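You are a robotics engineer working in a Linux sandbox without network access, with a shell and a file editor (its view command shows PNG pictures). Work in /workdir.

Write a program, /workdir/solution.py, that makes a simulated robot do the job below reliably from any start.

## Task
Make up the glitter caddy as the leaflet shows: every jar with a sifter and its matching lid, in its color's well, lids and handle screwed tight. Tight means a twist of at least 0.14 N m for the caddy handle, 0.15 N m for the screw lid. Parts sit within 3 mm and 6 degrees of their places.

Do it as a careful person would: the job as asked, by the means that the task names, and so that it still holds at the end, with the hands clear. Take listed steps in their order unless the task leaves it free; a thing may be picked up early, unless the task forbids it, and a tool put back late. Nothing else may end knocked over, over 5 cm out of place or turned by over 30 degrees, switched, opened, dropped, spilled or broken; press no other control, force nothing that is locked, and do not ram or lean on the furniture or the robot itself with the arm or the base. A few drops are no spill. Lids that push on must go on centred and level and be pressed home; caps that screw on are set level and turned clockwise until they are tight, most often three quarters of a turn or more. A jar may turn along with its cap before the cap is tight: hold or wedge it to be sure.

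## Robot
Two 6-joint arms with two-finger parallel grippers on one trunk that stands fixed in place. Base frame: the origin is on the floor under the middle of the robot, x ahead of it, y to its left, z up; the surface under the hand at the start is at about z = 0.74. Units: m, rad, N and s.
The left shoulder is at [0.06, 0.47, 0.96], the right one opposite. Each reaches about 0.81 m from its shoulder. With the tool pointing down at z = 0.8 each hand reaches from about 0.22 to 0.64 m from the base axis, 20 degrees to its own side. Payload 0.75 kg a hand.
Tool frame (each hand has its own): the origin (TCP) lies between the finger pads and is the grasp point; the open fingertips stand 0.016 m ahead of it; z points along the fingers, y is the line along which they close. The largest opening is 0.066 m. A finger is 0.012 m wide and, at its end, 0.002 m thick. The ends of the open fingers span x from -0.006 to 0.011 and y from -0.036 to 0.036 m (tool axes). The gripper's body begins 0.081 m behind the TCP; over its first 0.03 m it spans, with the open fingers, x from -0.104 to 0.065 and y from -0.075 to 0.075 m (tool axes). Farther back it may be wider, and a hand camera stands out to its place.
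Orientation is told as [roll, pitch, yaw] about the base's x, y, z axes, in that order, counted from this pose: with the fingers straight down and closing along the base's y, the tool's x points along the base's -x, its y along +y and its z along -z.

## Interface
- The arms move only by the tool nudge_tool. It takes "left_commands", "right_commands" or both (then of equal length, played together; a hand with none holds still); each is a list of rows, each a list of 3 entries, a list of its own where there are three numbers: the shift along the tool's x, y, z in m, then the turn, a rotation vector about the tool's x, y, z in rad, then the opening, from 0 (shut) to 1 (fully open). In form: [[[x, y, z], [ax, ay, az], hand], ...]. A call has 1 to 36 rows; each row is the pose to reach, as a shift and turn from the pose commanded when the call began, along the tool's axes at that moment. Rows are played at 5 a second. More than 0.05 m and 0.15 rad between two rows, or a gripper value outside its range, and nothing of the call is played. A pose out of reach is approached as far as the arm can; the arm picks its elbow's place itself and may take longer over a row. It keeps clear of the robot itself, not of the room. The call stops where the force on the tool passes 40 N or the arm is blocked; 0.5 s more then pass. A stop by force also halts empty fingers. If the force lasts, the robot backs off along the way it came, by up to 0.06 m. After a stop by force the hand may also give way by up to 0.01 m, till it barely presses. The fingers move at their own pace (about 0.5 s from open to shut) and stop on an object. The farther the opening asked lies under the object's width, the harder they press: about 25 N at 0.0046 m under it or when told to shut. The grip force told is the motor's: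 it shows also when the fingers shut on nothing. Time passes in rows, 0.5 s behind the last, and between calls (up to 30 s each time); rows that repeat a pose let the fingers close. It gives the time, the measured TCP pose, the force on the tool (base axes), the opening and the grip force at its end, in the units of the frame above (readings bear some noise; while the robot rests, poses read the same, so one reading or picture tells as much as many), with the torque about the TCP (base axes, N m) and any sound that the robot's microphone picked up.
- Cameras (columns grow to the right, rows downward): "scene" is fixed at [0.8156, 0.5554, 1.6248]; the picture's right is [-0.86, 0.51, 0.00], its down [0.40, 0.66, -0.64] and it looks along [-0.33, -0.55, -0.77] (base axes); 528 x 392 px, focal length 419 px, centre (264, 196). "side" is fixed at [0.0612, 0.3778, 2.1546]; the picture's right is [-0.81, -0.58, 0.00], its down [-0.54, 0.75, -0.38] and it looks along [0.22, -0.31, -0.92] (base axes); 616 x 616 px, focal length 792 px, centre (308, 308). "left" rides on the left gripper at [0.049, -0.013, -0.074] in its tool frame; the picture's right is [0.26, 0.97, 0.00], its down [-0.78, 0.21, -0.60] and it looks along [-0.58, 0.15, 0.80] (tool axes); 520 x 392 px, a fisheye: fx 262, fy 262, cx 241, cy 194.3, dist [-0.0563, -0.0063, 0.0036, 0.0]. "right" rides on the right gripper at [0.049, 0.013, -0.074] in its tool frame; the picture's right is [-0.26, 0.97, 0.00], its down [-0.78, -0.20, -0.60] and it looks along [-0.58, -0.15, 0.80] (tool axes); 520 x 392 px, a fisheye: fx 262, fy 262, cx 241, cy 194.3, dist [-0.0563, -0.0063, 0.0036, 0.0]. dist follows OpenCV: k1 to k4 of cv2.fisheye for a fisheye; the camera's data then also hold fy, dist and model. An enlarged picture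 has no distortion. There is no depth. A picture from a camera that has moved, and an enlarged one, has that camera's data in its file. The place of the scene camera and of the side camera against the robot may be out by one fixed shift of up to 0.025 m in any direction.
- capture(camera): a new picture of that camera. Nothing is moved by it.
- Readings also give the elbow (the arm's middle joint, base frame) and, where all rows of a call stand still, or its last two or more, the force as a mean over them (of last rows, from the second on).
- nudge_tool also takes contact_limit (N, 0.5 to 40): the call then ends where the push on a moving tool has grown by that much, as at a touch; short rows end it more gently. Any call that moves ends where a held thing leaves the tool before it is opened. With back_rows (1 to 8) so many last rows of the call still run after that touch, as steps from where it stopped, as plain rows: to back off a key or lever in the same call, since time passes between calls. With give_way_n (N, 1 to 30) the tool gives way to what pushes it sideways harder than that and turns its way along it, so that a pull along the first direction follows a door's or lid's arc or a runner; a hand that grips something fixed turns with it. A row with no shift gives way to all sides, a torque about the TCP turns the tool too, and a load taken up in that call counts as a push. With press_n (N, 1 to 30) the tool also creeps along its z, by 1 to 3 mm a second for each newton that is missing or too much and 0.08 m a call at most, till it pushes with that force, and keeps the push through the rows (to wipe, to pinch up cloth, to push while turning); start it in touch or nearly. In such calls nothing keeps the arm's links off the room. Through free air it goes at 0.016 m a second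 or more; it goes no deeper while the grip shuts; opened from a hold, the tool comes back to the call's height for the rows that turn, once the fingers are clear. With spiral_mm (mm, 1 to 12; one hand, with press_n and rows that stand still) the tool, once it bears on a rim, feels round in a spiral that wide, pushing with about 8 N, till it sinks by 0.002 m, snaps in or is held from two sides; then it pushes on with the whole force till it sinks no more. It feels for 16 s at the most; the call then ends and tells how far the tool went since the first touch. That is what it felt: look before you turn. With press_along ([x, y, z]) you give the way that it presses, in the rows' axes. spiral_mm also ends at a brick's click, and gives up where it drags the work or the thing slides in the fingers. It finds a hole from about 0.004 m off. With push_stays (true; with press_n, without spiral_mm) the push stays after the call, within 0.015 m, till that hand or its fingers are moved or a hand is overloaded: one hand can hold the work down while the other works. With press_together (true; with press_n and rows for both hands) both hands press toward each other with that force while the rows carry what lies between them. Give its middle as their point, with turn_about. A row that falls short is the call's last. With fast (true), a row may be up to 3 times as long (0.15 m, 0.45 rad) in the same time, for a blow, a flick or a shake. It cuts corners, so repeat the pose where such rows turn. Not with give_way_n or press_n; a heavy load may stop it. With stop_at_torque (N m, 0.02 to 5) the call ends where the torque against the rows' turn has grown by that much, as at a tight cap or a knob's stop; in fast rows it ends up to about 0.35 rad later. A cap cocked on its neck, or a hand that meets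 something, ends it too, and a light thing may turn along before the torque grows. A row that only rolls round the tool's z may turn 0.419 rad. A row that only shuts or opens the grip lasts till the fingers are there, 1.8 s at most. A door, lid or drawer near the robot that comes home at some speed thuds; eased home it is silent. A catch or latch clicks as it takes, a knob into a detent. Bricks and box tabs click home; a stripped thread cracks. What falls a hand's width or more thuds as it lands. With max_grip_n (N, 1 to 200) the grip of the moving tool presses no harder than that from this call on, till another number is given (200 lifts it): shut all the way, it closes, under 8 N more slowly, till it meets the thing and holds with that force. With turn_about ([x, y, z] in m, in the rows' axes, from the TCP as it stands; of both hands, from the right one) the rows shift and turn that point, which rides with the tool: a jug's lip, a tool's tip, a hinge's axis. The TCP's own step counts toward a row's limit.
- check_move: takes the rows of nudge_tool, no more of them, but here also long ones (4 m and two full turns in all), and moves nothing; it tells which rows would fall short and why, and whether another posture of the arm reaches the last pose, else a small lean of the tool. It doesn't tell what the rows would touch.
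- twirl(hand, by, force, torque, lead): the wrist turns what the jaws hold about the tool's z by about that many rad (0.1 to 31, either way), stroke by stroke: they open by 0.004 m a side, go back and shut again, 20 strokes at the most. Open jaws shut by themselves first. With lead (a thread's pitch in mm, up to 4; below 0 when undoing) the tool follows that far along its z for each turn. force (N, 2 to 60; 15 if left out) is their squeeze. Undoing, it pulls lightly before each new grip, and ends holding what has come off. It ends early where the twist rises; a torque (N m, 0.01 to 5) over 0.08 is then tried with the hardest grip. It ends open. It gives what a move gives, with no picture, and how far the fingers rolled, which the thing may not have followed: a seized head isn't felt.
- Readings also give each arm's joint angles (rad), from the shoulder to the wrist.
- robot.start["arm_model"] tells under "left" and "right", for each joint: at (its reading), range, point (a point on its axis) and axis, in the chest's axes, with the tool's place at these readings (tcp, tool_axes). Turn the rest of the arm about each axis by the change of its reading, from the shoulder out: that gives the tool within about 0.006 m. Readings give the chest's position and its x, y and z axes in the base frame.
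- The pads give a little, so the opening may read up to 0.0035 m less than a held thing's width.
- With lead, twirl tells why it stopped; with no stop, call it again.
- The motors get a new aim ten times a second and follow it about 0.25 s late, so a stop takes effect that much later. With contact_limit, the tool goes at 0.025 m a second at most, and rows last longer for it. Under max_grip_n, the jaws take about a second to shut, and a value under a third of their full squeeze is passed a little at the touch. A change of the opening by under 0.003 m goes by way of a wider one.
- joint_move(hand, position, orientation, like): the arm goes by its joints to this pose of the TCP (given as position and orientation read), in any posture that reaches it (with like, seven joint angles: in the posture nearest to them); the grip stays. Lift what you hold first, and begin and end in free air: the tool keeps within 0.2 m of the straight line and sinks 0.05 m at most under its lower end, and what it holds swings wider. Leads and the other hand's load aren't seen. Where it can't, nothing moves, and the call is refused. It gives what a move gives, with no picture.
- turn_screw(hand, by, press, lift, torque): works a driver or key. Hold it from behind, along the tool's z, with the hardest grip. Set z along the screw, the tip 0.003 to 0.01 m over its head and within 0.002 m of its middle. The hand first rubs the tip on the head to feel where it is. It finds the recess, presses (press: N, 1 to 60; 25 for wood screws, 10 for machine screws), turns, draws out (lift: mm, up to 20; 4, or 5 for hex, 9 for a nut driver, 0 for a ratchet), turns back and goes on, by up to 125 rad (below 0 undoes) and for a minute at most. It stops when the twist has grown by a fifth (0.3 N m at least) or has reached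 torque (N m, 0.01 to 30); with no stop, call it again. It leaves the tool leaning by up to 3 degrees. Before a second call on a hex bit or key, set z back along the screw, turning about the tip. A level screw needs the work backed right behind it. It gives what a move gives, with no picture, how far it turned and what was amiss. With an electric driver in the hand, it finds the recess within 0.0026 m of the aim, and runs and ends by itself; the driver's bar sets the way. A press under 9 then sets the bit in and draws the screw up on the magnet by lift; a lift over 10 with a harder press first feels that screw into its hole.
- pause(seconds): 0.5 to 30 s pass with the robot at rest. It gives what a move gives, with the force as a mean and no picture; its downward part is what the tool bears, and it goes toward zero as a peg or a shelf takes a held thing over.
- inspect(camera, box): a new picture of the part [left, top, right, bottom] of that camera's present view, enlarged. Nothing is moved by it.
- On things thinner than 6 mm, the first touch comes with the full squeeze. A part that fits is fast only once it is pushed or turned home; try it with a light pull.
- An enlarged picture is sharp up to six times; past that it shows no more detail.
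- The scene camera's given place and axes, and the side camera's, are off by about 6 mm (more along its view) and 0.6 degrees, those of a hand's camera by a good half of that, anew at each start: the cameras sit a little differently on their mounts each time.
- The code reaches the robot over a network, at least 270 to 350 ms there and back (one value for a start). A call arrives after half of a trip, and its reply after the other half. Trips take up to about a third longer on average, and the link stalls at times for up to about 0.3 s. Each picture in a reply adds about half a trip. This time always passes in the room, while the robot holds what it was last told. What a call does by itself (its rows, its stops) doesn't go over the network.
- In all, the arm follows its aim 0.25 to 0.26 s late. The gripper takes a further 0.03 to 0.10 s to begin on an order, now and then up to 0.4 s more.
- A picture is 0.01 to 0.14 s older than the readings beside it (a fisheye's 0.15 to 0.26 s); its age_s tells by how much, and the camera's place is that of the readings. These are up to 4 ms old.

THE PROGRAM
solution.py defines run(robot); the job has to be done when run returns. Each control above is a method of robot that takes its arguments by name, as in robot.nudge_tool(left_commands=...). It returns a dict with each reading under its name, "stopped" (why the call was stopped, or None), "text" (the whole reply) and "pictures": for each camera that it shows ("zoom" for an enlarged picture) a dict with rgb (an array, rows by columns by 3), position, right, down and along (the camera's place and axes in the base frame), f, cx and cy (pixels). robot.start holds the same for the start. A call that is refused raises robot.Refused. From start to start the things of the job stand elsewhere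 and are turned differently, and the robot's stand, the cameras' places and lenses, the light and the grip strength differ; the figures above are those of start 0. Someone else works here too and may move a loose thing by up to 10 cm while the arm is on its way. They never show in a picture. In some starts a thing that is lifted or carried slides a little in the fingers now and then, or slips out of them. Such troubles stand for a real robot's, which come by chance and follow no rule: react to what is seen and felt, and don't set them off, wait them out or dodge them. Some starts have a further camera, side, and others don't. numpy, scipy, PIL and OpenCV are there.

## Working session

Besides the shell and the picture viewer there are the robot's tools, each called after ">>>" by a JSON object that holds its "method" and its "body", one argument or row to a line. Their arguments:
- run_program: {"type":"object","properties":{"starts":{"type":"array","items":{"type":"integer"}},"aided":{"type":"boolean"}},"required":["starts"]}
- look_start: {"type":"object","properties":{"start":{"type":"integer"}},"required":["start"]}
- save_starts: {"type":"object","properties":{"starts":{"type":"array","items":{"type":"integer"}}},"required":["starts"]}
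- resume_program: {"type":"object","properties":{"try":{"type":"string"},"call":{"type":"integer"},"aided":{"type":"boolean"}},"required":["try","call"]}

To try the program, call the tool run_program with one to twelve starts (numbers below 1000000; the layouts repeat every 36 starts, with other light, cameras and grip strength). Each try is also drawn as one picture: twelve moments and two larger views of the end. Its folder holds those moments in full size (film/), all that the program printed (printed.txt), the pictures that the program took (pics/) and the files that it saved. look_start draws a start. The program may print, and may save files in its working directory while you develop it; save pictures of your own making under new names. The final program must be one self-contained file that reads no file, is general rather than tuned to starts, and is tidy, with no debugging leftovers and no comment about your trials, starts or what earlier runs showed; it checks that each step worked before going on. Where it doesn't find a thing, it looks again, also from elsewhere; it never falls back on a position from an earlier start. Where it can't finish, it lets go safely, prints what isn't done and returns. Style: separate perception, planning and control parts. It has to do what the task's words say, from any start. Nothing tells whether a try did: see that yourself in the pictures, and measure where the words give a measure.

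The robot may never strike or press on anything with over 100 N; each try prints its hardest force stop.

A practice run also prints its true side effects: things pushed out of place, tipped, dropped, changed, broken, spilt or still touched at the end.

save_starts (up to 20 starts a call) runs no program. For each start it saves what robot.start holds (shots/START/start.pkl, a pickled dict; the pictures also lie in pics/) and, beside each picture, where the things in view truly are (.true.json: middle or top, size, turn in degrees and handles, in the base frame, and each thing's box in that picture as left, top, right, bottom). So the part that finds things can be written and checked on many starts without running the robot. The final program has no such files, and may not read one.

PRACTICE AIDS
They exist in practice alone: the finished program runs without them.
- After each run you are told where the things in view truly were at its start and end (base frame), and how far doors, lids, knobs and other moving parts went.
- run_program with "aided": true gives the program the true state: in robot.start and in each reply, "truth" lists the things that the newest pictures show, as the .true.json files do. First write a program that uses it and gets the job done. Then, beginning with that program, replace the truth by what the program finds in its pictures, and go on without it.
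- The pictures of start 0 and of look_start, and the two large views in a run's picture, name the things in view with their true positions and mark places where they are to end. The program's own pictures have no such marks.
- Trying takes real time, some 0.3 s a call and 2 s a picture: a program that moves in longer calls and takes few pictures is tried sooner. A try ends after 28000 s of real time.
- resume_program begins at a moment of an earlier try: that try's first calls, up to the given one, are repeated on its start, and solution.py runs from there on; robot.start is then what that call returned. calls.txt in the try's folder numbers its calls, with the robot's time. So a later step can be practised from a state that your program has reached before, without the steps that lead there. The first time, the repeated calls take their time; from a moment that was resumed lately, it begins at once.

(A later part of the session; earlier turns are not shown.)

```bash
cd /workdir && cat src/75_scout.py src/80_work.py src/90_job.py tools/spy.py
```

```text
# ======================================================================
# Control: looking
# ======================================================================

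class Scout:
    """Takes the hands' cameras where they are needed and keeps the world up to date."""

    SWEEPS = {"right": [(0.36, -0.1), (0.36, -0.32), (0.36, -0.54), (0.63, -0.54), (0.63, -0.32), (0.63, -0.1)],
              "left": [(0.36, 0.38), (0.63, 0.38), (0.63, 0.12), (0.36, 0.12)]}

    def __init__(self, hands, world):
        self.hands, self.world = hands, world

    def look(self, arm, point, distance, radius, slant=0.2, swing=0.0):
        arm.opening = 1.0
        self.hands.travel(arm, viewpoint(arm.chain, arm.eye.mount, point, distance, slant, swing))
        return arm.zoom(point, radius)

    def sweep(self, side, swing=0.0):
        """Pictures of all of the table on one side."""
        arm = self.hands.take(side)
        return [self.look(arm, np.array([x, y + 0.1 * swing, MAT_TOP]), 0.42, 0.23, swing=swing) for x, y in self.SWEEPS[side]]

    def get_bearings(self):
        """Finds out where the hands and their cameras truly are, and what lies where."""
        for swing in (0.0, 0.5, -0.5):
            views, sightings = [], []
            for side in SIDES:
                swept = self.sweep(side, swing)
                self.hands.working.eye.balance(swept)
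                views += swept
                sightings += self._tour(self.hands.working, [view for view, _ in sightings[-1:]] or swept)
            if len(sightings) >= 10:
                self.world.caddy, misses = calibrate([arm.eye for arm in self.hands.arms.values()], sightings)
                if max(misses) < 0.002:
                    break
        if self.world.caddy is None:
            raise Setback("the caddy wasn't found")
        views = [view.eye.corrected(view) for view in views]
        self.world.mat = Mat(views)
        self._take_stock(views)

    def _tour(self, arm, views):
        """Sightings of the caddy, which is somewhere in the views, from telling postures."""
        caddy = max(map(find_caddy, views), key=lambda fit: fit.support * fit.visible)
        sightings = []
        for joints in calibration_postures(arm.eye, caddy.pose.p, 6) if caddy.support > 0.4 else ():
            arm.swing(joints)
            for radius in (0.135, 0.3):
                view = arm.zoom(caddy.pose.p, radius)
                fit = find_caddy(view)
                if fit.support > 0.55 and fit.visible > 0.7:
                    sightings.append((view, view.pose.inverse() @ fit.pose))
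                    break
        return sightings

    def _take_stock(self, views):
        self.world.find_parts(views)
        self.world.clutter = find_clutter(views, self.world.mat, self.world.clouds())

    def find(self, parts):
        """Looks all over the table, from new angles each time, till these parts are found."""
        for swing in (0.6, -0.6, 0.0):
            if all(part.pose for part in parts):
                return
            first = self.hands.working.side
            self._take_stock([view for side in sorted(SIDES, key=lambda side: side != first) for view in self.sweep(side, swing)])

    def look_round(self, arm, point):
        """Two wider looks at the surroundings of a point."""
        self.world.find_parts([self.look(arm, point, 0.3, 0.17, slant, swing) for slant, swing in ((0.1, 0.0), (0.55, 0.5))])

    def spot(self, arm, part):
        """Makes sure from here that a loose part is about where it was thought to be, else looks for it."""
        world, last = self.world, part.spot
        edges = unhidden(part.edges, part.pose, world.covers(last, part))
        fit = fit_near([arm.zoom(part.ends, 0.04)], edges, part.pose, freedom(0.003, 0.0015, 0.03, 0.03), freedom(0.005, 0.006))
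        if fit.support > SEEN[part.shape]:
            part.pose = fit.pose
            return True
        part.pose = None
        self.look_round(arm, last)
        return False

    def check_hold(self, arm, view=None):
        """Updates where the load sits between the fingers."""
        part = arm.load
        fit = fit_held(part, view or arm.zoom(part.ends, 0.04), arm.pose, arm.hold)
        if fit.support > HELD:
            part.pose, arm.hold = fit.pose, arm.pose.inverse() @ fit.pose

    def check_caddy(self, view):
        """Follows small shifts of the caddy."""
        world = self.world
        fit = fit_near([view], unhidden(ring_edges, world.caddy, world.covers(world.caddy.p)), world.caddy,
                       freedom(0.003, 0.0003, yaw=0.04), freedom(0.005, 0, yaw=0.08))
        if fit.support < 0.4:
            raise Setback("the caddy isn't where it was")
        world.move_caddy(fit.pose)

    def find_caddy_again(self, arm):
        world = self.world
        for distance, swing in ((0.28, 0.0), (0.42, 0.6), (0.42, -0.6)):
            view = self.look(arm, world.caddy.p, distance, 0.6 * distance, swing=swing)
            rough = find_caddy(view).pose
            starts = world.caddy, Pose(rotation(UP * bearing(rough.R[:, 0])), [*rough.p[:2], world.caddy.p[2]])
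            edges = unhidden(ring_edges, world.caddy, [part for part in world.parts if part.placed])
            fit = max((fit_near([view], edges, start, freedom(0.008, 0.0003, yaw=0.1), freedom(0.008, 0, yaw=0.12))
                       for start in starts), key=lambda fit: fit.support)
            if fit.support > 0.5:
                world.move_caddy(fit.pose)
                return view
        raise Setback("the caddy wasn't found")

    def centre(self, view, part):
        """Updates where a part stands within the play of its seat."""
        edges = unhidden(part.edges, part.pose, self.world.covers(part.pose.p, part, *self.world.under(part)))
        fit = fit_near([view], edges, part.pose, freedom(0.001, 0.0003), freedom(0.0015, 0))
        if fit.support > HELD:
            part.pose = Pose(p=[*fit.pose.p[:2], part.pose.p[2]])

    def measure(self, view, part):
        """How far a part that has been let go is off its seat; it may stand high or askew."""
        edges = unhidden(part.edges, part.pose, self.world.covers(part.pose.p, part, *self.world.under(part)))
        fit = fit_near([view], edges, Pose(p=part.pose.p), freedom(0.002, 0.003, 0.04), freedom(0.003, 0.005, 0.12))
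        if fit.support < HELD:
            part.pose, part.placed = None, False
            raise Setback(f"the {part} isn't where it was put")
        part.pose = fit.pose
        return self.world.seat(part).inverse() @ fit.pose


# ======================================================================
# Control: handling the parts
# ======================================================================

@dataclass(frozen=True)
class Fitting:
    """How a part goes into its place; heights are over its seat."""
    rims: tuple  # where it lands if it is off centre
    rest: float = 0.0  # where it comes to rest without being turned
    strokes: int = 0  # of the wrist, till its thread is home
    torque: float = 0.0


FITTINGS = {JAR: Fitting((0.017,)), SIFTER: Fitting((0.0056,)),
            LID: Fitting((0.021, 0.0095), 0.005, 2, 0.15), HANDLE: Fitting((0.012,), 0.004, 5, 0.14)}


class Handler:
    """Picks parts up, sets them down or in, and screws them tight."""

    START_ROLL = -2.6

    def __init__(self, hands, world, planner, scout):
        self.hands, self.world, self.planner, self.scout = hands, world, planner, scout

    def transfer(self, part, keep_out=None):
        """Takes a part to its seat or, where one grasp can't do that, to a better spot."""
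        self.scout.find([part])
        plan = part.pose and self.planner.transfer(part, keep_out)
        if not plan:
            raise Setback(f"the {part} is out of reach" if part.pose else f"the {part} wasn't found")
        arm = self.hands.take(plan.side)
        if not self.pick(arm, part, plan):
            return
        if not plan.seats:
            self.put_down(arm, plan.goal)
        elif FITTINGS[part.shape].strokes:
            self.start_thread(arm)
        else:
            self.set_in(arm)

    def pick(self, arm, part, plan):
        """Looks at a part from close by, then grasps and lifts it; False if it isn't there."""
        arm.opening = 1.0
        self.hands.travel(arm, plan.grasp @ Pose(p=[0.02 * (plan.grasp.z[2] < -0.95), 0, -0.065]))
        if not self.scout.spot(arm, part):
            return False
        self._close_on(arm, part.shape, brought_to(plan.grasp, holding(part.shape, plan.slant), part.pose))
        arm.load, arm.hold = part, centred(arm.pose.inverse() @ part.pose, part.shape)
        arm.move(arm.pose.raised(LIFT))
        self.scout.check_hold(arm)
        return True

    def _close_on(self, arm, shape, grasp):
        if norm(arm.pose.p - grasp.p) > 0.03:
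            arm.opening = open_gap(shape, ROOM_TO_GRASP) / FULL_GAP
            arm.move(grasp.shifted(-0.037 * grasp.z))
        arm.line_up(grasp.shifted(-0.001 * grasp.z), grasp.z, 0.0012)
        arm.move(grasp, 0.01)
        arm.grip(0.0)
        if not arm.holds(shape):
            raise Setback(f"the fingers missed the {shape.name}")

    def _bring_over(self, arm, goal, height):
        """Carries the load up to the goal; returns a picture of both and the tool's pose at the goal."""
        part = arm.load
        roll = self.START_ROLL if FITTINGS[part.shape].strokes else arm.joints[5]
        stance = self.planner.release(part, arm.side, arm.hold, goal, Obstacles(self.world, part, *self.world.under(part)), roll)
        if stance is None or stance.cost > 2 * Planner.TOLERABLE:
            raise Setback(f"the {part} can't be set down as it is held")
        foot = goal.p - UP * part.shape.depth(goal.z)
        self.hands.travel(arm, peeping_pose(stance.tool, arm.eye.mount, foot, height))
        view = arm.zoom([foot, part.spot], 0.04)
        self.scout.check_hold(arm, view)
        return view, stance.tool

    def put_down(self, arm, goal):
        """Sets the load on the mat."""
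        part = arm.load
        _, tool = self._bring_over(arm, goal, 0.04)
        tool = brought_to(tool, arm.hold, goal)
        arm.move(tool.raised(0.01))
        arm.move(tool.raised(-0.001), 0.006)
        self._leave(arm)
        self.scout.spot(arm, part)

    def _leave(self, arm):
        arm.let_go()
        arm.move(arm.pose.raised(LIFT))

    def insert(self, arm):
        """Lowers the load into or onto its seat, with a new look each time that it lands on a rim."""
        world, part = self.world, arm.load
        fitting, under = FITTINGS[part.shape], world.under(part)
        top = max([other.cloud[:, 2].max() for other in world.parts if other.placed] + [world.caddy.p[2] + STUD.length])
        for shift in (np.zeros(3), np.zeros(3), *0.001 * circle(3)):
            seat = world.seat(part)
            view, tool = self._bring_over(arm, seat, top + 0.014 + part.shape.length / 2 - seat.p[2])
            if fitting.strokes and (norm(arm.hold.z[:2]) > 0.08 or norm((arm.hold @ (UP * part.shape.grip))[:2]) > 0.0045):
                raise Setback(f"the {part} sits askew in the fingers")
            self.scout.check_caddy(view)
            if under:
                self.scout.centre(view, under[-1])
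                shift = shift + 0.6 * level(under[-1].pose.p - under[0].pose.p)
            if self._lower(arm, brought_to(tool, arm.hold, world.seat(part).shifted(shift))):
                return
        raise Setback(f"the {part} didn't go in")

    def _lower(self, arm, home):
        """Lowers the load past each rim in turn; False, and back above them, if it landed on one."""
        fitting, foot = FITTINGS[arm.load.shape], arm.hold @ (-UP * arm.load.shape.length / 2)
        arm.move(home.raised(max(arm.pose.p[2] - home.p[2] - 0.004, fitting.rims[0] + 0.012)))
        arm.line_up(home.raised(fitting.rims[0] + 0.001), -UP, 0.0006, foot)
        for rim in fitting.rims:
            arm.move(home.raised(rim - 0.006), 0.005)
            if arm.pose.p[2] - home.p[2] > rim - 0.002:
                arm.move(home.raised(fitting.rims[0] + 0.01))
                return False
        if fitting.rest < fitting.rims[-1] - 0.008:
            arm.move(home.raised(fitting.rest), 0.005)
        return True

    def set_in(self, arm):
        """Puts a jar or a sifter in its place."""
        part = arm.load
        self.insert(arm)
        self._leave(arm)
        self._accept(arm, part)

    def _accept(self, arm, part):
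        view = arm.zoom(part.ends, 0.05)
        self.scout.check_caddy(view)
        miss = self.scout.measure(view, part)
        if norm(miss.p[:2]) > 0.004 or miss.p[2] > 0.0028 or angle_between(miss.z, UP) > math.radians(6):
            raise Setback(f"the {part} doesn't sit in its place")
        part.pose = Pose(p=[*part.pose.p[:2], self.world.seat(part).p[2]])
        part.placed = part.done = True

    def start_thread(self, arm):
        self.insert(arm)
        arm.load.placed = True
        arm.twist(0.145, 4.0, 0.12)
        arm.let_go()

    def tighten(self, part):
        """Runs a lid or the handle home, stroke by stroke, and twists it tight."""
        arm, fitting, snug = self.hands.take(SCREWING_SIDE), FITTINGS[part.shape], False
        for stroke in range(1, fitting.strokes + 5):
            height = self._take_anew(arm, part)
            if snug or stroke >= fitting.strokes + (0 if height < 0.0015 else 2):
                # Pressed into its well, a jar can't turn along; the press is what the grip will bear.
                press = min(16.0, 0.55 * arm.squeeze) if part.shape is LID else 4.0
                if arm.twist(0.05, press, fitting.torque + 0.035):
                    self._leave(arm)
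                    self._accept(arm, part)
                    return
            else:
                snug = arm.twist(0.145, 4.0, 0.12)
            arm.let_go()
        raise Setback(f"the {part} didn't get tight")

    def _take_anew(self, arm, part):
        """Grips a part on its thread with the wrist wound back; returns how high it still stands."""
        hold = holding(part.shape, 0.0)
        if norm(arm.pose @ hold.p - part.pose.p) < 0.02:
            arm.roll_to(self.START_ROLL)
        else:
            obstacles = Obstacles(self.world, part, *self.world.under(part))
            stance = self.planner.release(part, arm.side, hold, Pose(p=part.pose.p), obstacles, self.START_ROLL)
            if stance is None:
                raise Setback(f"the {part} is out of reach")
            self.hands.travel(arm, stance.tool.raised(0.045))
        miss = self.scout.measure(arm.zoom(part.ends, 0.036), part)
        self._close_on(arm, part.shape, brought_to(arm.pose, hold, Pose(p=part.pose.p)))
        arm.load, arm.hold = part, hold
        return miss.p[2]

    def drag_caddy(self, station):
        """Slides the caddy over the mat by its stud."""
        world, arm = self.world, self.hands.take(SCREWING_SIDE)
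        stud, obstacles = Pose(p=world.caddy.p + UP * STUD.length / 2), Obstacles(world, STUD, above=0.0)
        stances = [best_stance(arm.chain, stud, holding(STUD, slant), open_gap(STUD, ROOM_TO_GRASP), obstacles) for slant in SLANTS]
        stance = min(filter(None, stances), key=lambda stance: stance.cost, default=None)
        if stance is None:
            raise Setback("the caddy is out of reach")
        self.hands.travel(arm, stance.tool.shifted(-0.08 * stance.tool.z))
        self.scout.check_caddy(arm.zoom(world.caddy.p, CADDY_RADIUS))
        grasp = stance.tool.shifted(level(world.caddy.p - stud.p))
        self._close_on(arm, STUD, grasp)
        for share in (0.9, 1.0):
            arm.move(grasp.shifted(share * level(station - world.caddy.p)), 0.012)
        world.move_caddy(world.caddy.shifted(level(arm.pose.p - grasp.p)))
        arm.relax()
        self._leave(arm)
        self.scout.find_caddy_again(arm)

    def clear(self, arm):
        """Empties a hand after a setback, without dropping anything, and lifts it away."""
        if arm.load and not arm.load.placed:
            arm.move(arm.pose.raised(0.02))
            self.scout.check_hold(arm)
            goal = self.planner.put_down(arm.load, arm.side, arm.hold)
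            if goal is None:
                raise Setback(f"there is no place to put the {arm.load} down")
            self.put_down(arm, goal)
        elif arm.opening == 0.0:
            self._leave(arm)


# ======================================================================
# Control: the job
# ======================================================================

class Job:
    TRIES = 10  # for each part, and for the caddy

    def __init__(self, robot):
        self.world = World()
        self.hands = Hands(robot, self.world)
        self.planner = Planner(self.world, {side: arm.chain for side, arm in self.hands.arms.items()})
        self.scout = Scout(self.hands, self.world)
        self.handler = Handler(self.hands, self.world, self.planner, self.scout)
        self.tries = Counter()

    def assemble(self):
        self.scout.get_bearings()
        self.scout.find(self.world.parts)
        while not self.planner.caddy_in_reach():
            self._attempt("caddy", self._fetch_caddy)
        for part in self.planner.sequence():
            while not part.done:
                self._attempt(part, self.handler.tighten if part.placed else self.handler.transfer, part)

    def _fetch_caddy(self):
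        track = self.planner.caddy_track()
        for part in self.planner.in_the_way(track):
            self.handler.transfer(part, track)
        if not self.planner.in_the_way(track):
            self.handler.drag_caddy(track[-1])

    def _attempt(self, subject, step, *arguments):
        self.tries[subject] += 1
        if self.tries[subject] > self.TRIES:
            raise Setback(f"too many tries with the {subject}")
        try:
            step(*arguments)
        except Setback:
            self._attempt(subject, self._recover, self.hands.working)

    def _recover(self, arm):
        place = np.array([*arm.pose.p[:2], MAT_TOP])
        self.handler.clear(arm)
        if norm(level(place - self.world.caddy.p)) < 2 * CADDY_RADIUS:
            self.scout.find_caddy_again(arm)
        self.scout.look_round(arm, place)


def run(robot):
    job = Job(robot)
    try:
        job.assemble()
    except Setback as setback:
        print(f"Stopped: {setback}.")
    for arm in job.hands.arms.values():
        job.handler.clear(arm)
        job.hands.park(arm)


# ---------------- development wrapper (not part of the solution) ----------------
import builtins, pickle, time, traceback
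np.set_printoptions(precision=1, suppress=True, linewidth=200)
_log = open('log.txt', 'w'); _events = []; _moves = []
def log(*a): builtins.print(*a, file=_log, flush=True)
def _ps(P): return 'None' if P is None else '%s ax%s' % (np.round(P.p * 1000, 1), np.round(np.degrees(np.arcsin(np.clip(P.z[:2], -1, 1))), 1) if abs(P.z[2]) > .8 else np.round(P.z * 10, 1))
class Spy:
    def __init__(s, robot): s.rb = robot; s.start = robot.start; s.Refused = robot.Refused; s.truth = robot.start.get('truth'); s.n = 0; s.t = 0
    def __getattr__(s, name):
        def f(**k):
            s.n += 1
            try: r = getattr(s.rb, name)(**k)
            except s.Refused as e: log(' #%d REFUSED' % s.n, name, e); raise
            if r.get('truth'): s.truth = r['truth']
            h = k.get('hand') or ('left' if 'left_commands' in k else 'right' if 'right_commands' in k else None)
            o = {a[:5]: round(b, 2) for a, b in k.items() if a not in ('left_commands', 'right_commands', 'position', 'orientation', 'like', 'hand', 'camera', 'box')}
            if h and h + '_position' in r:
                s.t = r['time_s']
                ex = [l[:150] for l in r['text'].split('\n') if not l.startswith(('left_', 'right_', 'chest', 'time_s', 'left joints', 'right joints', 'stopped'))]
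                a = _job.hands.arms[h]; m = a.chain.inverse(Pose(Rotation.from_euler('xyz', r[h + '_orientation']).as_matrix() @ TOOL_DOWN, r[h + '_position']))
                _moves.append((s.n, h, name, len(k.get(h + '_commands', [])), a.motors, a.command, m, bool(o), a.load and a.load.shape.name, [f.name for f in traceback.extract_stack() if f.name != 'g'][-7:-3]))
                log('  #%d' % s.n, name[:5], h[0], len(k.get(h + '_commands', [])), o or '', 't%.0f' % r['time_s'], np.round(a.chain.forward(m + a.eye.offsets).p * 1000, 1), 'q6 %.2f' % m[5], 'F', np.round(r[h + '_wrist_force']).astype(int), 'Tz %.2f' % r[h + '_ft_torque'][2], 'gap %.1f/%.0f' % (r[h + '_finger_gap'] * 1000, r[h + '_finger_force']), (r['stopped'] or '')[:130], ex or '')
            return r
        return f
def _true(shape, p):
    if not _spy.truth or p is None: return ''
    c = [t for t in _spy.truth if shape in t['name']]
    if not c: return ''
    t = min(c, key=lambda t: norm(_G[0] @ np.array(t['centre']) - p))
    if shape == 'lid' and norm(_G[0] @ np.array(t['centre']) - p) > .04: return ''
    return 'TRUE d%s tilt %s yaw %s' % (np.round((_G[0] @ np.array(t['centre']) - p) * 1000, 1), t['tilt'], t['yaw'])
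def _true_caddy():
    b = [t for t in _spy.truth if 'base' in t['name']][0]; R0 = rotation([0, 0, np.radians(b['yaw'] + 90)]); return Pose(R0, np.array(b['centre']) + [0, 0, .005] - .0059 * R0[:, 0])
_G = [Pose()]
def _wrap(owner, name, before=None, after=None):
    f = owner[name] if isinstance(owner, dict) else getattr(owner, name)
    def g(*a, **k):
        if before: before(*a, **k)
        r = f(*a, **k)
        if after: after(r, *a, **k)
        return r
    if isinstance(owner, dict): owner[name] = g
    else: setattr(owner, name, g)
def _raw(P): return None if P is None else (P.R, P.p)
def _zoomed(v, arm, *a):
    W = _job.world
    _events.append(dict(n=_spy.n, who=[f.name for f in traceback.extract_stack() if f.name not in ('g', '_zoomed')][-3:], cam=_raw(v.pose), cast=v.cast, tool=_raw(arm.pose), side=arm.side, motors=v.motors, load=W.parts.index(arm.load) if arm.load else None, hold=_raw(arm.hold), caddy=_raw(W.caddy), parts=[(_raw(p.pose), p.placed, p.well) for p in W.parts], truth=_spy.truth, G=_raw(_G[0]), gap=arm.gap))
    log('  #%d zoom' % _spy.n, _events[-1]['who'][-2:])
def _calibrated(r, eyes, S):
    log('CAL', _ps(r[0]), 'misses', np.array(r[1]) * 1000, *[e.errors * np.r_[[57.3] * 6, [1000] * 3, [57.3] * 3] for e in eyes])
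def _stock(r, s, views):
    W = _job.world
    if _spy.truth:
        A, B = [], []
        for p in W.loose:
            c = [np.array(t['centre']) for t in _spy.truth if p.shape.name in t['name'] and norm(t['centre'] - p.pose.p) < .02]
            if c and p.shape is not HANDLE: A.append(c[0]); B.append(p.pose.p)
        if len(A) > 5:
            A, B = np.array(A), np.array(B); a, b = A - A.mean(0), B - B.mean(0)
            R = rotation(UP * math.atan2(np.sum(np.cross(a, b)[:, 2]), np.sum(a[:, :2] * b[:, :2]))); _G[0] = Pose(R, level(B.mean(0) - R @ A.mean(0)))
    for p in W.parts:
        if not p.placed: log('STOCK', p.paint, p.shape.name, _ps(p.pose), _true(p.shape.name, p.pose and p.pose.p))
    pickle.dump(dict(clutter=np.float16(W.clutter), margin=np.float16(W.mat.margin)), open('map%d.pkl' % _spy.n, 'wb'))
_last = [None]
def _near(r, *a): _last[0] = r
def _sup(): return 'sup %.2f vis %.2f' % (_last[0].support, _last[0].visible)
_wrap(Arm, 'zoom', after=_zoomed)
_wrap(globals(), 'calibrate', after=_calibrated)
_wrap(globals(), 'fit_near', after=_near)
_wrap(Scout, '_take_stock', after=_stock)
_wrap(Scout, 'look_round', after=lambda r, s, a, p: [log('ROUND', q.paint, q.shape.name, _ps(q.pose), _true(q.shape.name, q.pose and q.pose.p)) for q in s.world.parts if not q.placed and (not q.pose or norm(q.pose.p - p) < .15)])
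_wrap(Scout, 'spot', after=lambda r, s, a, p: log(' spot', r, _sup(), _ps(p.pose), _true(p.shape.name, p.pose and p.pose.p)))
_wrap(Scout, 'check_hold', after=lambda r, s, a, *v: log(' hold', _sup(), 'grip pt', np.round(a.hold @ (UP * a.load.shape.grip) * 1000, 1), 'ax', np.degrees([math.atan2(-a.hold.z[0], -a.hold.z[2]), a.hold.z[1]]), _ps(a.load.pose), _true(a.load.shape.name, a.load.pose.p)))
_wrap(World, 'move_caddy', before=lambda w, P: log(' caddy', _sup() if _last[0] else '', 'step', w.caddy.step_to(P)[[0, 1, 2, 5]] * [1e3, 1e3, 1e3, 57.3], 'TRUE d%s' % (P.step_to(_G[0] @ _true_caddy())[[0, 1, 2, 5]] * [1e3, 1e3, 1e3, 57.3]) if _spy.truth else ''))
_wrap(Scout, 'centre', after=lambda r, s, v, p, *w: log(' centre', p.shape.name, _sup(), 'off seat', (p.pose.p - s.world.seat(p).p) * 1000, _true(p.shape.name, p.pose.p)))
_wrap(Scout, 'measure', after=lambda r, s, v, p: log(' measure', p.shape.name, _sup(), _ps(r), _true(p.shape.name, p.pose.p)))
_wrap(Arm, 'line_up', after=lambda r, a, P, way, tol, point=PAD: log(' lined', (a.pose @ point - P @ point) * 1000))
_wrap(Handler, 'pick', before=lambda h, a, p, T: log('PICK t%.0f' % _spy.t, p.paint, p, _ps(p.pose), T.side, 'cost %.1f slant %.0f' % (T.cost, np.degrees(T.slant)), 'seat' if T.seats else _ps(T.goal)))
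_wrap(Handler, 'insert', after=lambda r, h, a: log(' inserted', (a.load.pose.p - h.world.seat(a.load).p) * 1000, _true(a.load.shape.name, a.load.pose.p)))
_wrap(Handler, 'drag_caddy', before=lambda h, s: log('DRAG', s * 1000))
_setbacks = []
def _sb(s, *a): Exception.__init__(s, *a); _setbacks.append(a[0]); log('SETBACK #%d' % _spy.n, *a, _sup() if _last[0] else '')
Setback.__init__ = _sb
def _made(r, j, robot):
    global _job; _job = j
_wrap(Job, '__init__', after=_made)
_run = run
def run(robot):
    global _spy; _spy = Spy(robot); t = time.process_time()
    try: _run(_spy)
    except Exception: log(traceback.format_exc()); builtins.print(traceback.format_exc()[-500:])
    pickle.dump(_events, open('events.pkl', 'wb')); pickle.dump(_moves, open('moves.pkl', 'wb'))
    builtins.print('done %d/16, calls %d, pictures %d, cpu %.0f s, setbacks %d' % (sum(p.done for p in _job.world.parts), _spy.n, len(_events), time.process_time() - t, len(_setbacks)))
```

```bash
cd /workdir && for s in 2 10 23; do echo "=== $s"; grep -v "^  #" runs/023_start$s/log.txt | grep -v "^STOCK\|^ROUND" | cut -c1-210 | tail -45; done
```

```text
=== 2
CAL [510.5  15.6 770.8] ax[0. 0.] misses [0.8 0.4 0.2 0.2 0.5 0.4 0.3 0.4 0.2 0.4 0.4 0.2] [ 0.3 -0.  -0.2  0.6 -1.4  3.9 -1.5  1.8 -6.2 -0.1  0.1  0.1] [-0.7  0.3 -0.5  2.9  0.3 -0.1 -1.   1.8 -3.4  0.3 -0.2 -
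PICK t120 white sifter for the green well [278.5 -94.8 753. ] ax[-23.5  -0.1] right cost 1.9 slant 0 [ 375.  -249.   755.7] ax[0. 0.]
 spot True sup 0.90 vis 0.85 [278.  -95.6 752.4] ax[-23.   -0.2] TRUE d[ 0.9  0.7 -0.4] tilt 22 yaw -19.0
SETBACK #57 a pose was out of the right arm's reach sup 0.90 vis 0.85
PICK t137 white sifter for the green well [278.  -95.6 752.4] ax[-23.   -0.2] right cost 1.9 slant 0 [ 375.  -249.   755.7] ax[0. 0.]
 spot True sup 0.92 vis 0.95 [278.1 -95.4 752.5] ax[-22.6  -0.1] TRUE d[ 0.7  0.5 -0.5] tilt 22 yaw -19.0
SETBACK #66 a pose was out of the right arm's reach sup 0.92 vis 0.95
PICK t153 white sifter for the green well [278.1 -95.4 752.5] ax[-22.6  -0.1] right cost 1.9 slant 0 [ 375.  -249.   755.7] ax[0. 0.]
 spot True sup 0.93 vis 0.97 [277.7 -95.6 752.4] ax[-22.3  -0.1] TRUE d[ 1.1  0.7 -0.4] tilt 22 yaw -19.0
SETBACK #75 a pose was out of the right arm's reach sup 0.93 vis 0.97
PICK t169 white sifter for the green well [277.7 -95.6 752.4] ax[-22.3  -0.1] right cost 1.9 slant 0 [ 375.  -249.   755.7] ax[0. 0.]
 spot True sup 0.93 vis 1.00 [277.9 -95.5 752.3] ax[-22.2  -0.1] TRUE d[ 0.9  0.6 -0.3] tilt 22 yaw -19.0
SETBACK #84 a pose was out of the right arm's reach sup 0.93 vis 1.00
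PICK t185 white sifter for the green well [277.9 -95.5 752.3] ax[-22.2  -0.1] right cost 1.9 slant 0 [ 375.  -249.   755.7] ax[0. 0.]
 spot True sup 0.93 vis 1.00 [277.8 -95.5 752.3] ax[-22.2  -0.2] TRUE d[ 1.   0.6 -0.3] tilt 22 yaw -19.0
SETBACK #93 a pose was out of the right arm's reach sup 0.93 vis 1.00
SETBACK #98 too many tries with the caddy sup 0.93 vis 1.00
=== 10
DRAG [366.  -72.  770.4]
 caddy sup 0.83 vis 0.92 step [-0.3 -0.3  0.1  0. ] TRUE d[ 0.1  0.8 -0.5  0. ]
 lined [-1.2 -0.7  7.5]
 caddy sup 0.83 vis 0.92 step [-108.3  -19.3    0.     0. ] TRUE d[-0.5  0.1 -0.5 -1. ]
 caddy sup 0.80 vis 1.00 step [-0.5 -1.1 -0.  -0.7] TRUE d[-0.1  1.2 -0.5 -0.2]
PICK t249 purple jar for the purple well [490.7 121.7 776.5] ax[0. 0.] left cost 0.8 slant 30 seat
 spot True sup 0.69 vis 0.81 [491.1 120.3 775.5] ax[-0.5  0.3] TRUE d[-0.8  1.1  0.5] tilt 0 yaw -52.0
 lined [-3.1  2.4  8.1]
 hold sup 0.57 vis 0.75 grip pt [-1.8  0.   6.7] ax [30.8  0.1] [488.8 122.8 830.8] ax[ 0.6 -0.6] TRUE d[-0.5 -0.4 -0.8] tilt 1 yaw -52.0
 hold sup 0.43 vis 0.66 grip pt [-1.6  0.   7.1] ax [30.4 -0.4] [ 376.2 -113.3  819.1] ax[-0.2 -0.7] TRUE d[-0.5 -0.2 -2.1] tilt 1 yaw -67.0
 caddy sup 0.70 vis 0.35 step [0.2 0.1 0.3 0. ] TRUE d[-0.3  1.1 -0.8 -0.3]
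 lined [-0.4  0.   3.5]
 inserted [-0.1 -0.1  0.8] TRUE d[-0.6  0.3 -1.6] tilt 0 yaw -67.0
 caddy sup 0.77 vis 0.36 step [ 0.3  0.5  0.3 -0. ] TRUE d[-0.5  0.6 -1.1 -0.2]
 measure jar sup 0.39 vis 1.00 [ 0.6 -1.3 -0.4] ax[-0.3  0.3] TRUE d[-1.6  1.  -0.7] tilt 0 yaw -67.0
PICK t279 pink jar for the pink well [530.7 276.1 777. ] ax[0. 0.] left cost 0.7 slant 30 seat
 spot True sup 0.77 vis 1.00 [530.  275.6 776.3] ax[ 0.4 -0.3] TRUE d[ 0.8  0.4 -0.3] tilt 0 yaw -132.0
 lined [-3.3  0.5  4.8]
 hold sup 0.72 vis 0.78 grip pt [-1.6 -0.5  8.7] ax [29.7 -0.1] [528.5 276.4 828.9] ax[ 0.8 -0.3] TRUE d[0.4 0.5 0.1] tilt 1 yaw -131.0
 hold sup 0.59 vis 0.78 grip pt [-2.2 -0.2  9. ] ax [30.  0.] [403.2 -41.2 848.6] ax[ 0.8 -0.6] TRUE d[-0.7  0.5 -1.6] tilt 1 yaw -176.0
 caddy sup 0.82 vis 0.36 step [-0.7  0.4  0.1 -0. ] TRUE d[ 0.2  0.1 -1.2 -0.2]
 lined [ 0.4  0.7 -0.9]
 inserted [-0.3  0.2  1. ] TRUE d[-0.6  0.7 -2.3] tilt 0 yaw -177.0
 caddy sup 0.80 vis 0.38 step [ 0.2 -0.4  0.1 -0.1] TRUE d[-0.   0.6 -1.3 -0.1]
 measure jar sup 0.50 vis 1.00 [ 0.4  0.1 -0.6] ax[0.  0.1] TRUE d[-1.5  1.3 -0.7] tilt 0 yaw -177.0
PICK t318 blue jar for the blue well [435.  221.8 775.3] ax[0. 0.] left cost 0.3 slant 20 seat
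 spot True sup 0.73 vis 0.87 [433.8 220.4 775.8] ax[-0.3 -0.3] TRUE d[-0.5  0.5  0.2] tilt 0 yaw 146.0
 lined [-1.9  1.3  4.1]
 hold sup 0.57 vis 0.72 grip pt [-1.1 -0.4  7.6] ax [20.1  0.1] [431.7 222.4 829. ] ax[ 0.7 -0.9] TRUE d[-0.4  0.6  0. ] tilt 1 yaw 146.0
 hold sup 0.49 vis 0.74 grip pt [-2.2 -0.7  7.5] ax [19.6  0.2] [307.  -87.5 850.7] ax[0.7 0. ] TRUE d[-1.   0.8 -1.7] tilt 1 yaw 116.0
 caddy sup 0.80 vis 0.42 step [ 0.3 -0.9  0.1 -0.2] TRUE d[-0.3  1.4 -1.5  0. ]
 lined [-0.8  2.4 -1.5]
 inserted [ 0.1 -0.4  1.3] TRUE d[-0.7  2.2 -2.8] tilt 0 yaw 116.0
 caddy sup 0.81 vis 0.56 step [0.1 0.6 0.2 0.1] TRUE d[-0.4  0.8 -1.7 -0.1]
 measure jar sup 0.45 vis 0.89 [ 0.7 -0.4 -1.1] ax[-0.5  0.7] TRUE d[-1.4  1.7 -0.6] tilt 0 yaw 116.0
PICK t357 gold jar for the gold well [286.8  80.1 779.1] ax[9.4 8.2] left cost 0.2 slant 10 seat
 spot False sup 0.19 vis 0.91 [ 776.  -127.1  758. ] ax[-8.9  3.4  3. ] TRUE d[-344.8   53.1   24. ] tilt 0 yaw -177.0
SETBACK #197 the jar for the gold well is out of reach sup 0.19 vis 0.91
SETBACK #201 the jar for the gold well is out of reach sup 0.19 vis 0.91
PICK t387 gold jar for the gold well [ 295.5 -302.   783.8] ax[ 10.9 -26.4] right cost 0.2 slant 0 seat
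 spot False sup -0.16 vis 0.98 [757.  -27.1 762.2] ax[ 6.   7.9 -1.2] TRUE d[-325.9  -46.9   19.8] tilt 0 yaw -177.0
SETBACK #212 the jar for the gold well is out of reach sup -0.16 vis 0.98
SETBACK #216 the jar for the gold well is out of reach sup -0.16 vis 0.98
SETBACK #219 a pose was out of the right arm's reach sup -0.16 vis 0.98
SETBACK #219 too many tries with the jar for the gold well sup -0.16 vis 0.98
=== 23
 caddy sup 0.78 vis 1.00 step [ 2.2  2.7 -0.   4.5] TRUE d[-0.   0.5 -1.1 -0.6]
PICK t217 purple jar for the purple well [312.   84.6 772.2] ax[-12.8   0.2] right cost 0.2 slant 10 seat
 spot True sup 0.61 vis 0.94 [311.6  84.2 772. ] ax[-13.   -0.1] TRUE d[-0.1  0.3 -0. ] tilt 13 yaw -111.0
 lined [-0.8 -0.3  3.6]
 hold sup 0.29 vis 0.79 grip pt [ 1.9 -0.4  7.6] ax [11.   0.2] [312.9  82.1 827.5] ax[-13.3   1.1] TRUE d[ 0.7  0.5 -1.5] tilt 14 yaw -110.0
 hold sup 0.46 vis 0.77 grip pt [2.1 0.3 8.1] ax [10.6  0.5] [ 446.9 -168.   822.1] ax[-0.1 -0.1] TRUE d[ 0.5  0.  -1.1] tilt 0 yaw -156.0
 caddy sup 0.81 vis 0.32 step [-1.  -0.3  0.2  0.1] TRUE d[ 1.   0.8 -1.3 -0.7]
 lined [-1.  -1.2 -1.4]
 inserted [-0.4 -0.1 -0.3] TRUE d[ 0.2  0.6 -1. ] tilt 0 yaw -156.0
 caddy sup 0.74 vis 0.61 step [0.2 0.4 0.2 0.1] TRUE d[ 0.7  0.4 -1.6 -0.7]
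 measure jar sup 0.41 vis 0.88 [ 0.1  0.2 -0.7] ax[-0.   0.1] TRUE d[-0.5 -0.2 -0.9] tilt 0 yaw -156.0
PICK t261 pink jar for the pink well [368.3 233.8 776. ] ax[0. 0.] left cost 2.1 slant 0 [360.  51. 776.] ax[0. 0.]
 spot True sup 0.70 vis 1.00 [368.3 232.2 777. ] ax[-0.1 -0.2] TRUE d[-0.3  0.6 -1. ] tilt 0 yaw -98.0
 lined [-0.7  0.8  7.9]
 hold sup 0.59 vis 0.77 grip pt [-0.3  0.9  7. ] ax [-0. -0.] [365.8 234.9 832.1] ax[ 0.4 -0.7] TRUE d[ 0.2  0.9 -2.1] tilt 1 yaw -99.0
 hold sup 0.66 vis 0.49 grip pt [0.2 1.7 8.2] ax [-0.3 -0. ] [376.6  42.3 813.5] ax[-0.1  0.1] TRUE d[ 0.1  0.5 -1.5] tilt 0 yaw -113.0
 spot True sup 0.88 vis 0.50 [359.5  51.  776.7] ax[-0.4 -0.1] TRUE d[ 0.2  0.7 -0.7] tilt 0 yaw -113.0
PICK t289 pink jar for the pink well [359.5  51.  776.7] ax[-0.4 -0.1] right cost 0.1 slant 10 seat
 spot True sup 0.71 vis 0.96 [359.3  50.4 777.3] ax[0.  0.1] TRUE d[ 0.3  1.3 -1.3] tilt 0 yaw -113.0
 lined [-1.4 -0.5  8.9]
 hold sup 0.59 vis 0.77 grip pt [-0.1  0.7  9.5] ax [10.1 -0.1] [359.2  48.1 832.2] ax[0.2 0.7] TRUE d[ 0.5  0.6 -1.2] tilt 1 yaw -113.0
 hold sup 0.61 vis 0.78 grip pt [0.5 0.8 9.8] ax [10.  0.] [ 476.7 -111.1  849.3] ax[0.  0.3] TRUE d[-0.5  0.2 -1.3] tilt 1 yaw -128.0
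 caddy sup 0.77 vis 0.36 step [-0.1 -0.1  0.1 -0.1] TRUE d[ 0.8  0.6 -1.6 -0.6]
 lined [0.3 0.2 8.1]
 inserted [-0.3  0.1 -0.5] TRUE d[ 0.2 -0.1 -1.2] tilt 0 yaw -128.0
 caddy sup 0.76 vis 0.39 step [-0.  -0.1  0.1  0. ] TRUE d[ 0.9  0.7 -1.7 -0.7]
 measure jar sup 0.50 vis 0.92 [-0.1  0.1 -0.7] ax[ 0.2 -0. ] TRUE d[-0. -0. -1.] tilt 0 yaw -128.0
PICK t323 blue jar for the blue well [598.6 320.5 777.7] ax[0. 0.] left cost 1.0 slant 38 seat
 spot True sup 0.66 vis 1.00 [598.4 319.  779.3] ax[-0.5 -0. ] TRUE d[-0.6  0.5 -3.3] tilt 0 yaw 85.0
 lined [-3.  -4.9  6.4]
 hold sup 0.63 vis 0.83 grip pt [-3. -1. 11.] ax [36.1  0.2] [599.8 321.3 834.2] ax[-1.  -1.5] TRUE d[-1.  -2.7 -3.2] tilt 1 yaw 86.0
 hold sup 0.21 vis 0.86 grip pt [-2.3 -0.6 12.4] ax [35.8  0.1] [ 338.7 -101.1  850.6] ax[-0.3 -0.1] TRUE d[-0.5  5.8  0.4] tilt 2 yaw -35.0
 caddy sup 0.65 vis 0.55 step [-0.4  2.5 -0.3 -0.2] TRUE d[ 1.3 -1.8 -1.4 -0.5]
 lined [-0.1  0.4  2.1]
 inserted [ 1.  -4.7 11.5] TRUE d[-0.5  5.7  0.1] tilt 1 yaw -35.0
 caddy sup 0.77 vis 0.52 step [ 0.1 -0.9 -0.1  0.1] TRUE d[ 1.2 -0.9 -1.3 -0.6]
SETBACK #189 the jar for the blue well isn't where it was put sup 0.17 vis 0.83
 caddy sup 0.80 vis 1.00 step [ 0.6 -0.7 -0.1  0. ] TRUE d[ 0.6 -0.3 -1.2 -0.6]
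SETBACK #216 the jar for the blue well is out of reach sup 0.80 vis 1.00
 caddy sup 0.75 vis 1.00 step [ 0.4 -0.6 -0.1 -0. ] TRUE d[ 0.2  0.1 -1.1 -0.6]
SETBACK #222 the jar for the blue well is out of reach sup 0.75 vis 1.00
 caddy sup 0.76 vis 1.00 step [ 0.  -0.1 -0.1 -0. ] TRUE d[ 0.1  0.2 -1.  -0.5]
SETBACK #228 the jar for the blue well is out of reach sup 0.76 vis 1.00
SETBACK #232 the jar for the blue well is out of reach sup 0.76 vis 1.00
SETBACK #236 too many tries with the jar for the blue well sup 0.76 vis 1.00
```

```bash
cd /workdir && grep -B8 -A3 "SETBACK #57" runs/023_start2/log.txt | cut -c1-420; echo; grep -B8 -A3 "SETBACK #219 a pose" runs/023_start10/log.txt | cut -c1-420; echo; sed -n '/PICK t323/,/SETBACK #189/p' runs/023_start23/log.txt | cut -c1-250; grep "^STOCK" runs/023_start10/log.txt | head -16
```

```text
  #52 nudge l 6  t120 [ 359.   470.4 1015.7] q6 0.00 F [ 2  0 -4] Tz -0.02 gap 66.0/0  
PICK t120 white sifter for the green well [278.5 -94.8 753. ] ax[-23.5  -0.1] right cost 1.9 slant 0 [ 375.  -249.   755.7] ax[0. 0.]
  #53 nudge r 15  t124 [ 321.2 -165.6  864.6] q6 -0.58 F [0 2 2] Tz -0.11 gap 66.0/0  
  #54 nudge r 6  t126 [244.3 -99.2 822.2] q6 -0.72 F [-1 -3  2] Tz -0.10 gap 66.0/0  
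  #55 zoom ['pick', 'spot']
 spot True sup 0.90 vis 0.85 [278.  -95.6 752.4] ax[-23.   -0.2] TRUE d[ 0.9  0.7 -0.4] tilt 22 yaw -19.0
  #56 nudge r 4  t128 [256.4 -96.4 798.4] q6 -0.71 F [-2 -5  3] Tz -0.12 gap 54.0/0  
  #57 nudge r 4  t129 [257.9 -93.4 788.5] q6 -0.72 F [ -8 -10  19] Tz 0.08 gap 54.0/0  ["right hand out of reach, approached as far as the arm can: row 2 (row 2: the arm would meet the robot's body; short by 0.004 m and 0.0 rad)"]
SETBACK #57 a pose was out of the right arm's reach sup 0.90 vis 0.85
  #58 joint r 0  t130 [258.  -92.6 789.5] q6 -0.73 F [0 1 7] Tz -0.05 gap 54.0/0  
  #59 nudge r 13  t134 [252.3 -82.1 954.9] q6 -0.05 F [ 0  0 -4] Tz 0.04 gap 66.0/0  
  #60 zoom ['look_round', 'look']

  #215 nudge r 8  t404 [ 191.2 -435.   943.5] q6 -1.12 F [4 0 2] Tz 0.02 gap 66.1/0  
  #216 zoom ['look_round', 'look']
ROUND gold lid [ 337.8 -384.6  761.1] ax[0. 0.] TRUE d[ 0.   0.5 -2.1] tilt 0 yaw -174.0
ROUND white sifter [ 330.5 -272.2  756. ] ax[0.2 0.2] TRUE d[-0.5  0.2 -0. ] tilt 0 yaw -33.0
SETBACK #216 the jar for the gold well is out of reach sup -0.16 vis 0.98
  #217 nudge r 9  t407 [ 196.2 -421.5  958.3] q6 0.07 F [-3 -1 -3] Tz -0.01 gap 66.1/0  
  #218 zoom ['look_round', 'look']
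  #219 nudge r 8  t410 [ 137.4 -484.7  955.9] q6 -1.22 F [ 4 -1  2] Tz -0.04 gap 66.1/0  ["right hand out of reach, approached as far as the arm can: row 5 (row 5: the arm would meet the robot's body; short by 0.013 m and 0.14 rad)"]
SETBACK #219 a pose was out of the right arm's reach sup -0.16 vis 0.98
SETBACK #219 too many tries with the jar for the gold well sup -0.16 vis 0.98
  #220 joint r 0  t411 [ 137.4 -484.4  955.8] q6 -1.21 F [-2  0  1] Tz -0.02 gap 66.1/0  
  #221 nudge r 9  t414 [ 357.2 -470.  1016.8] q6 0.00 F [-6  0 -2] Tz -0.01 gap 66.1/0  

PICK t323 blue jar for the blue well [598.6 320.5 777.7] ax[0. 0.] left cost 1.0 slant 38 seat
  #169 nudge l 12  t326 [574.2 282.5 838.1] q6 -1.81 F [-8  6  2] Tz 0.07 gap 65.6/0  
  #170 zoom ['pick', 'spot']
 spot True sup 0.66 vis 1.00 [598.4 319.  779.3] ax[-0.5 -0. ] TRUE d[-0.6  0.5 -3.3] tilt 0 yaw 85.0
  #171 nudge l 4  t328 [582.8 295.2 816.8] q6 -1.84 F [ 0 -1  3] Tz 0.16 gap 62.6/0  
  #172 nudge l 4  t330 [592.2 308.8 796.6] q6 -1.84 F [-5  2  3] Tz 0.19 gap 62.6/0  
 lined [-3.  -4.9  6.4]
  #173 nudge l 4  t332 [595.6 314.3 789.2] q6 -1.84 F [-7  3  2] Tz 0.17 gap 62.6/0  
  #174 nudge l 2  t334 [597.2 314.  789.6] q6 -1.84 F [-10   5   3] Tz -0.10 gap 42.7/33  
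  #175 nudge l 6  t336 [594.3 313.8 844. ] q6 -1.76 F [ 2 -1 -5] Tz -0.16 gap 42.7/33  
  #176 zoom ['pick', 'check_hold']
 hold sup 0.63 vis 0.83 grip pt [-3. -1. 11.] ax [36.1  0.2] [599.8 321.3 834.2] ax[-1.  -1.5] TRUE d[-1.  -2.7 -3.2] tilt 1 yaw 86.0
  #177 nudge l 16  t341 [357.7 -74.2 876.2] q6 -0.20 F [  5 -11  -3] Tz -0.01 gap 42.7/33  
  #178 nudge l 4  t342 [334.6 -92.9 862.2] q6 -0.11 F [ 0 -1  4] Tz 0.05 gap 42.7/33  
  #179 zoom ['insert', '_bring_over']
 hold sup 0.21 vis 0.86 grip pt [-2.3 -0.6 12.4] ax [35.8  0.1] [ 338.7 -101.1  850.6] ax[-0.3 -0.1] TRUE d[-0.5  5.8  0.4] tilt 2 yaw -35.0
 caddy sup 0.65 vis 0.55 step [-0.4  2.5 -0.3 -0.2] TRUE d[ 1.3 -1.8 -1.4 -0.5]
  #180 nudge l 5  t345 [ 362.1 -140.7  855.6] q6 -0.07 F [-5 12  1] Tz -0.04 gap 42.7/33  
  #181 nudge l 5  t347 [ 363.8 -140.7  819.9] q6 -0.07 F [-2  1  3] Tz 0.03 gap 42.7/33  
  #182 nudge l 3  t348 [ 364.  -141.2  816.4] q6 -0.08 F [-6 12  2] Tz -0.01 gap 42.7/33  
  #183 nudge l 3  t350 [ 363.2 -142.   815.6] q6 -0.08 F [ 3 -5 -1] Tz -0.02 gap 42.7/33  
  #184 nudge l 2  t351 [ 363.7 -141.7  815.2] q6 -0.08 F [ 4 -7  0] Tz 0.04 gap 42.7/33  
 lined [-0.1  0.4  2.1]
  #185 nudge l 6  t353 [ 364.1 -142.7  808.4] q6 -0.08 F [-3  8  4] Tz 0.03 gap 42.7/33  
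  #186 nudge l 5  t355 [ 364.7 -146.5  806.4] q6 -0.09 F [0 0 6] Tz 0.03 gap 42.7/33  
 inserted [ 1.  -4.7 11.5] TRUE d[-0.5  5.7  0.1] tilt 1 yaw -35.0
  #187 nudge l 2  t357 [ 364.3 -144.3  798.7] q6 -0.09 F [-1  1  2] Tz -0.03 gap 54.5/0  
  #188 nudge l 7  t359 [ 362.7 -142.   851.8] q6 -0.07 F [ 1 -3 -6] Tz -0.02 gap 54.5/0  
  #189 zoom ['set_in', '_accept']
 caddy sup 0.77 vis 0.52 step [ 0.1 -0.9 -0.1  0.1] TRUE d[ 1.2 -0.9 -1.3 -0.6]
SETBACK #189 the jar for the blue well isn't where it was put sup 0.17 vis 0.83
STOCK pink lid [ 481.2 -434.2  761.3] ax[0. 0.] TRUE d[ 0.1 -0.3 -2.3] tilt 0 yaw -71.0
STOCK gold lid [ 337.8 -384.6  761.1] ax[0. 0.] TRUE d[ 0.   0.6 -2.1] tilt 0 yaw -174.0
STOCK green lid [ 411.9 -291.9  761.4] ax[0. 0.] TRUE d[-0.1  0.1 -2.4] tilt 0 yaw 154.0
STOCK blue lid [ 550.5 -303.4  761.3] ax[0. 0.] TRUE d[ 0.2  0.2 -2.3] tilt 0 yaw 114.0
STOCK purple lid [ 376.7 -476.4  760.7] ax[0. 0.] 
STOCK pink jar [530.7 276.1 777. ] ax[0. 0.] TRUE d[ 0.4 -0.1 -1. ] tilt 0 yaw -132.0
STOCK gold jar None 
STOCK green jar [270.4 275.5 773.3] ax[-16.1   0.1] TRUE d[ 0.6 -0.6 -1.3] tilt 15 yaw -171.0
STOCK blue jar [435.  221.8 775.3] ax[0. 0.] TRUE d[-1.5 -0.8  0.7] tilt 0 yaw 146.0
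STOCK purple jar [490.7 121.7 776.5] ax[0. 0.] TRUE d[-0.3 -0.3 -0.5] tilt 0 yaw -52.0
STOCK white sifter [ 297.8 -201.   757.9] ax[0. 0.] TRUE d[ 0.   0.5 -1.9] tilt 0 yaw -23.0
STOCK white sifter [351.  213.9 756.8] ax[0. 0.] TRUE d[ 0.4  0.1 -0.8] tilt 0 yaw -116.0
STOCK white sifter [ 440.9 -196.3  758. ] ax[0. 0.] TRUE d[ 0.   0.2 -2. ] tilt 0 yaw -72.0
STOCK white sifter [289.4 -44.8 757. ] ax[0. 0.] TRUE d[ 0.1  0.4 -1. ] tilt 0 yaw -3.0
STOCK white sifter [288.6  75.8 754.8] ax[0. 0.] TRUE d[   0.9 -120.2    1.2] tilt 0 yaw -3.0
STOCK brown handle [ 395.3 -545.6  796.8] ax[0. 0.] TRUE d[ 0.8  0.  -0.8] tilt 0 yaw -18.0
```

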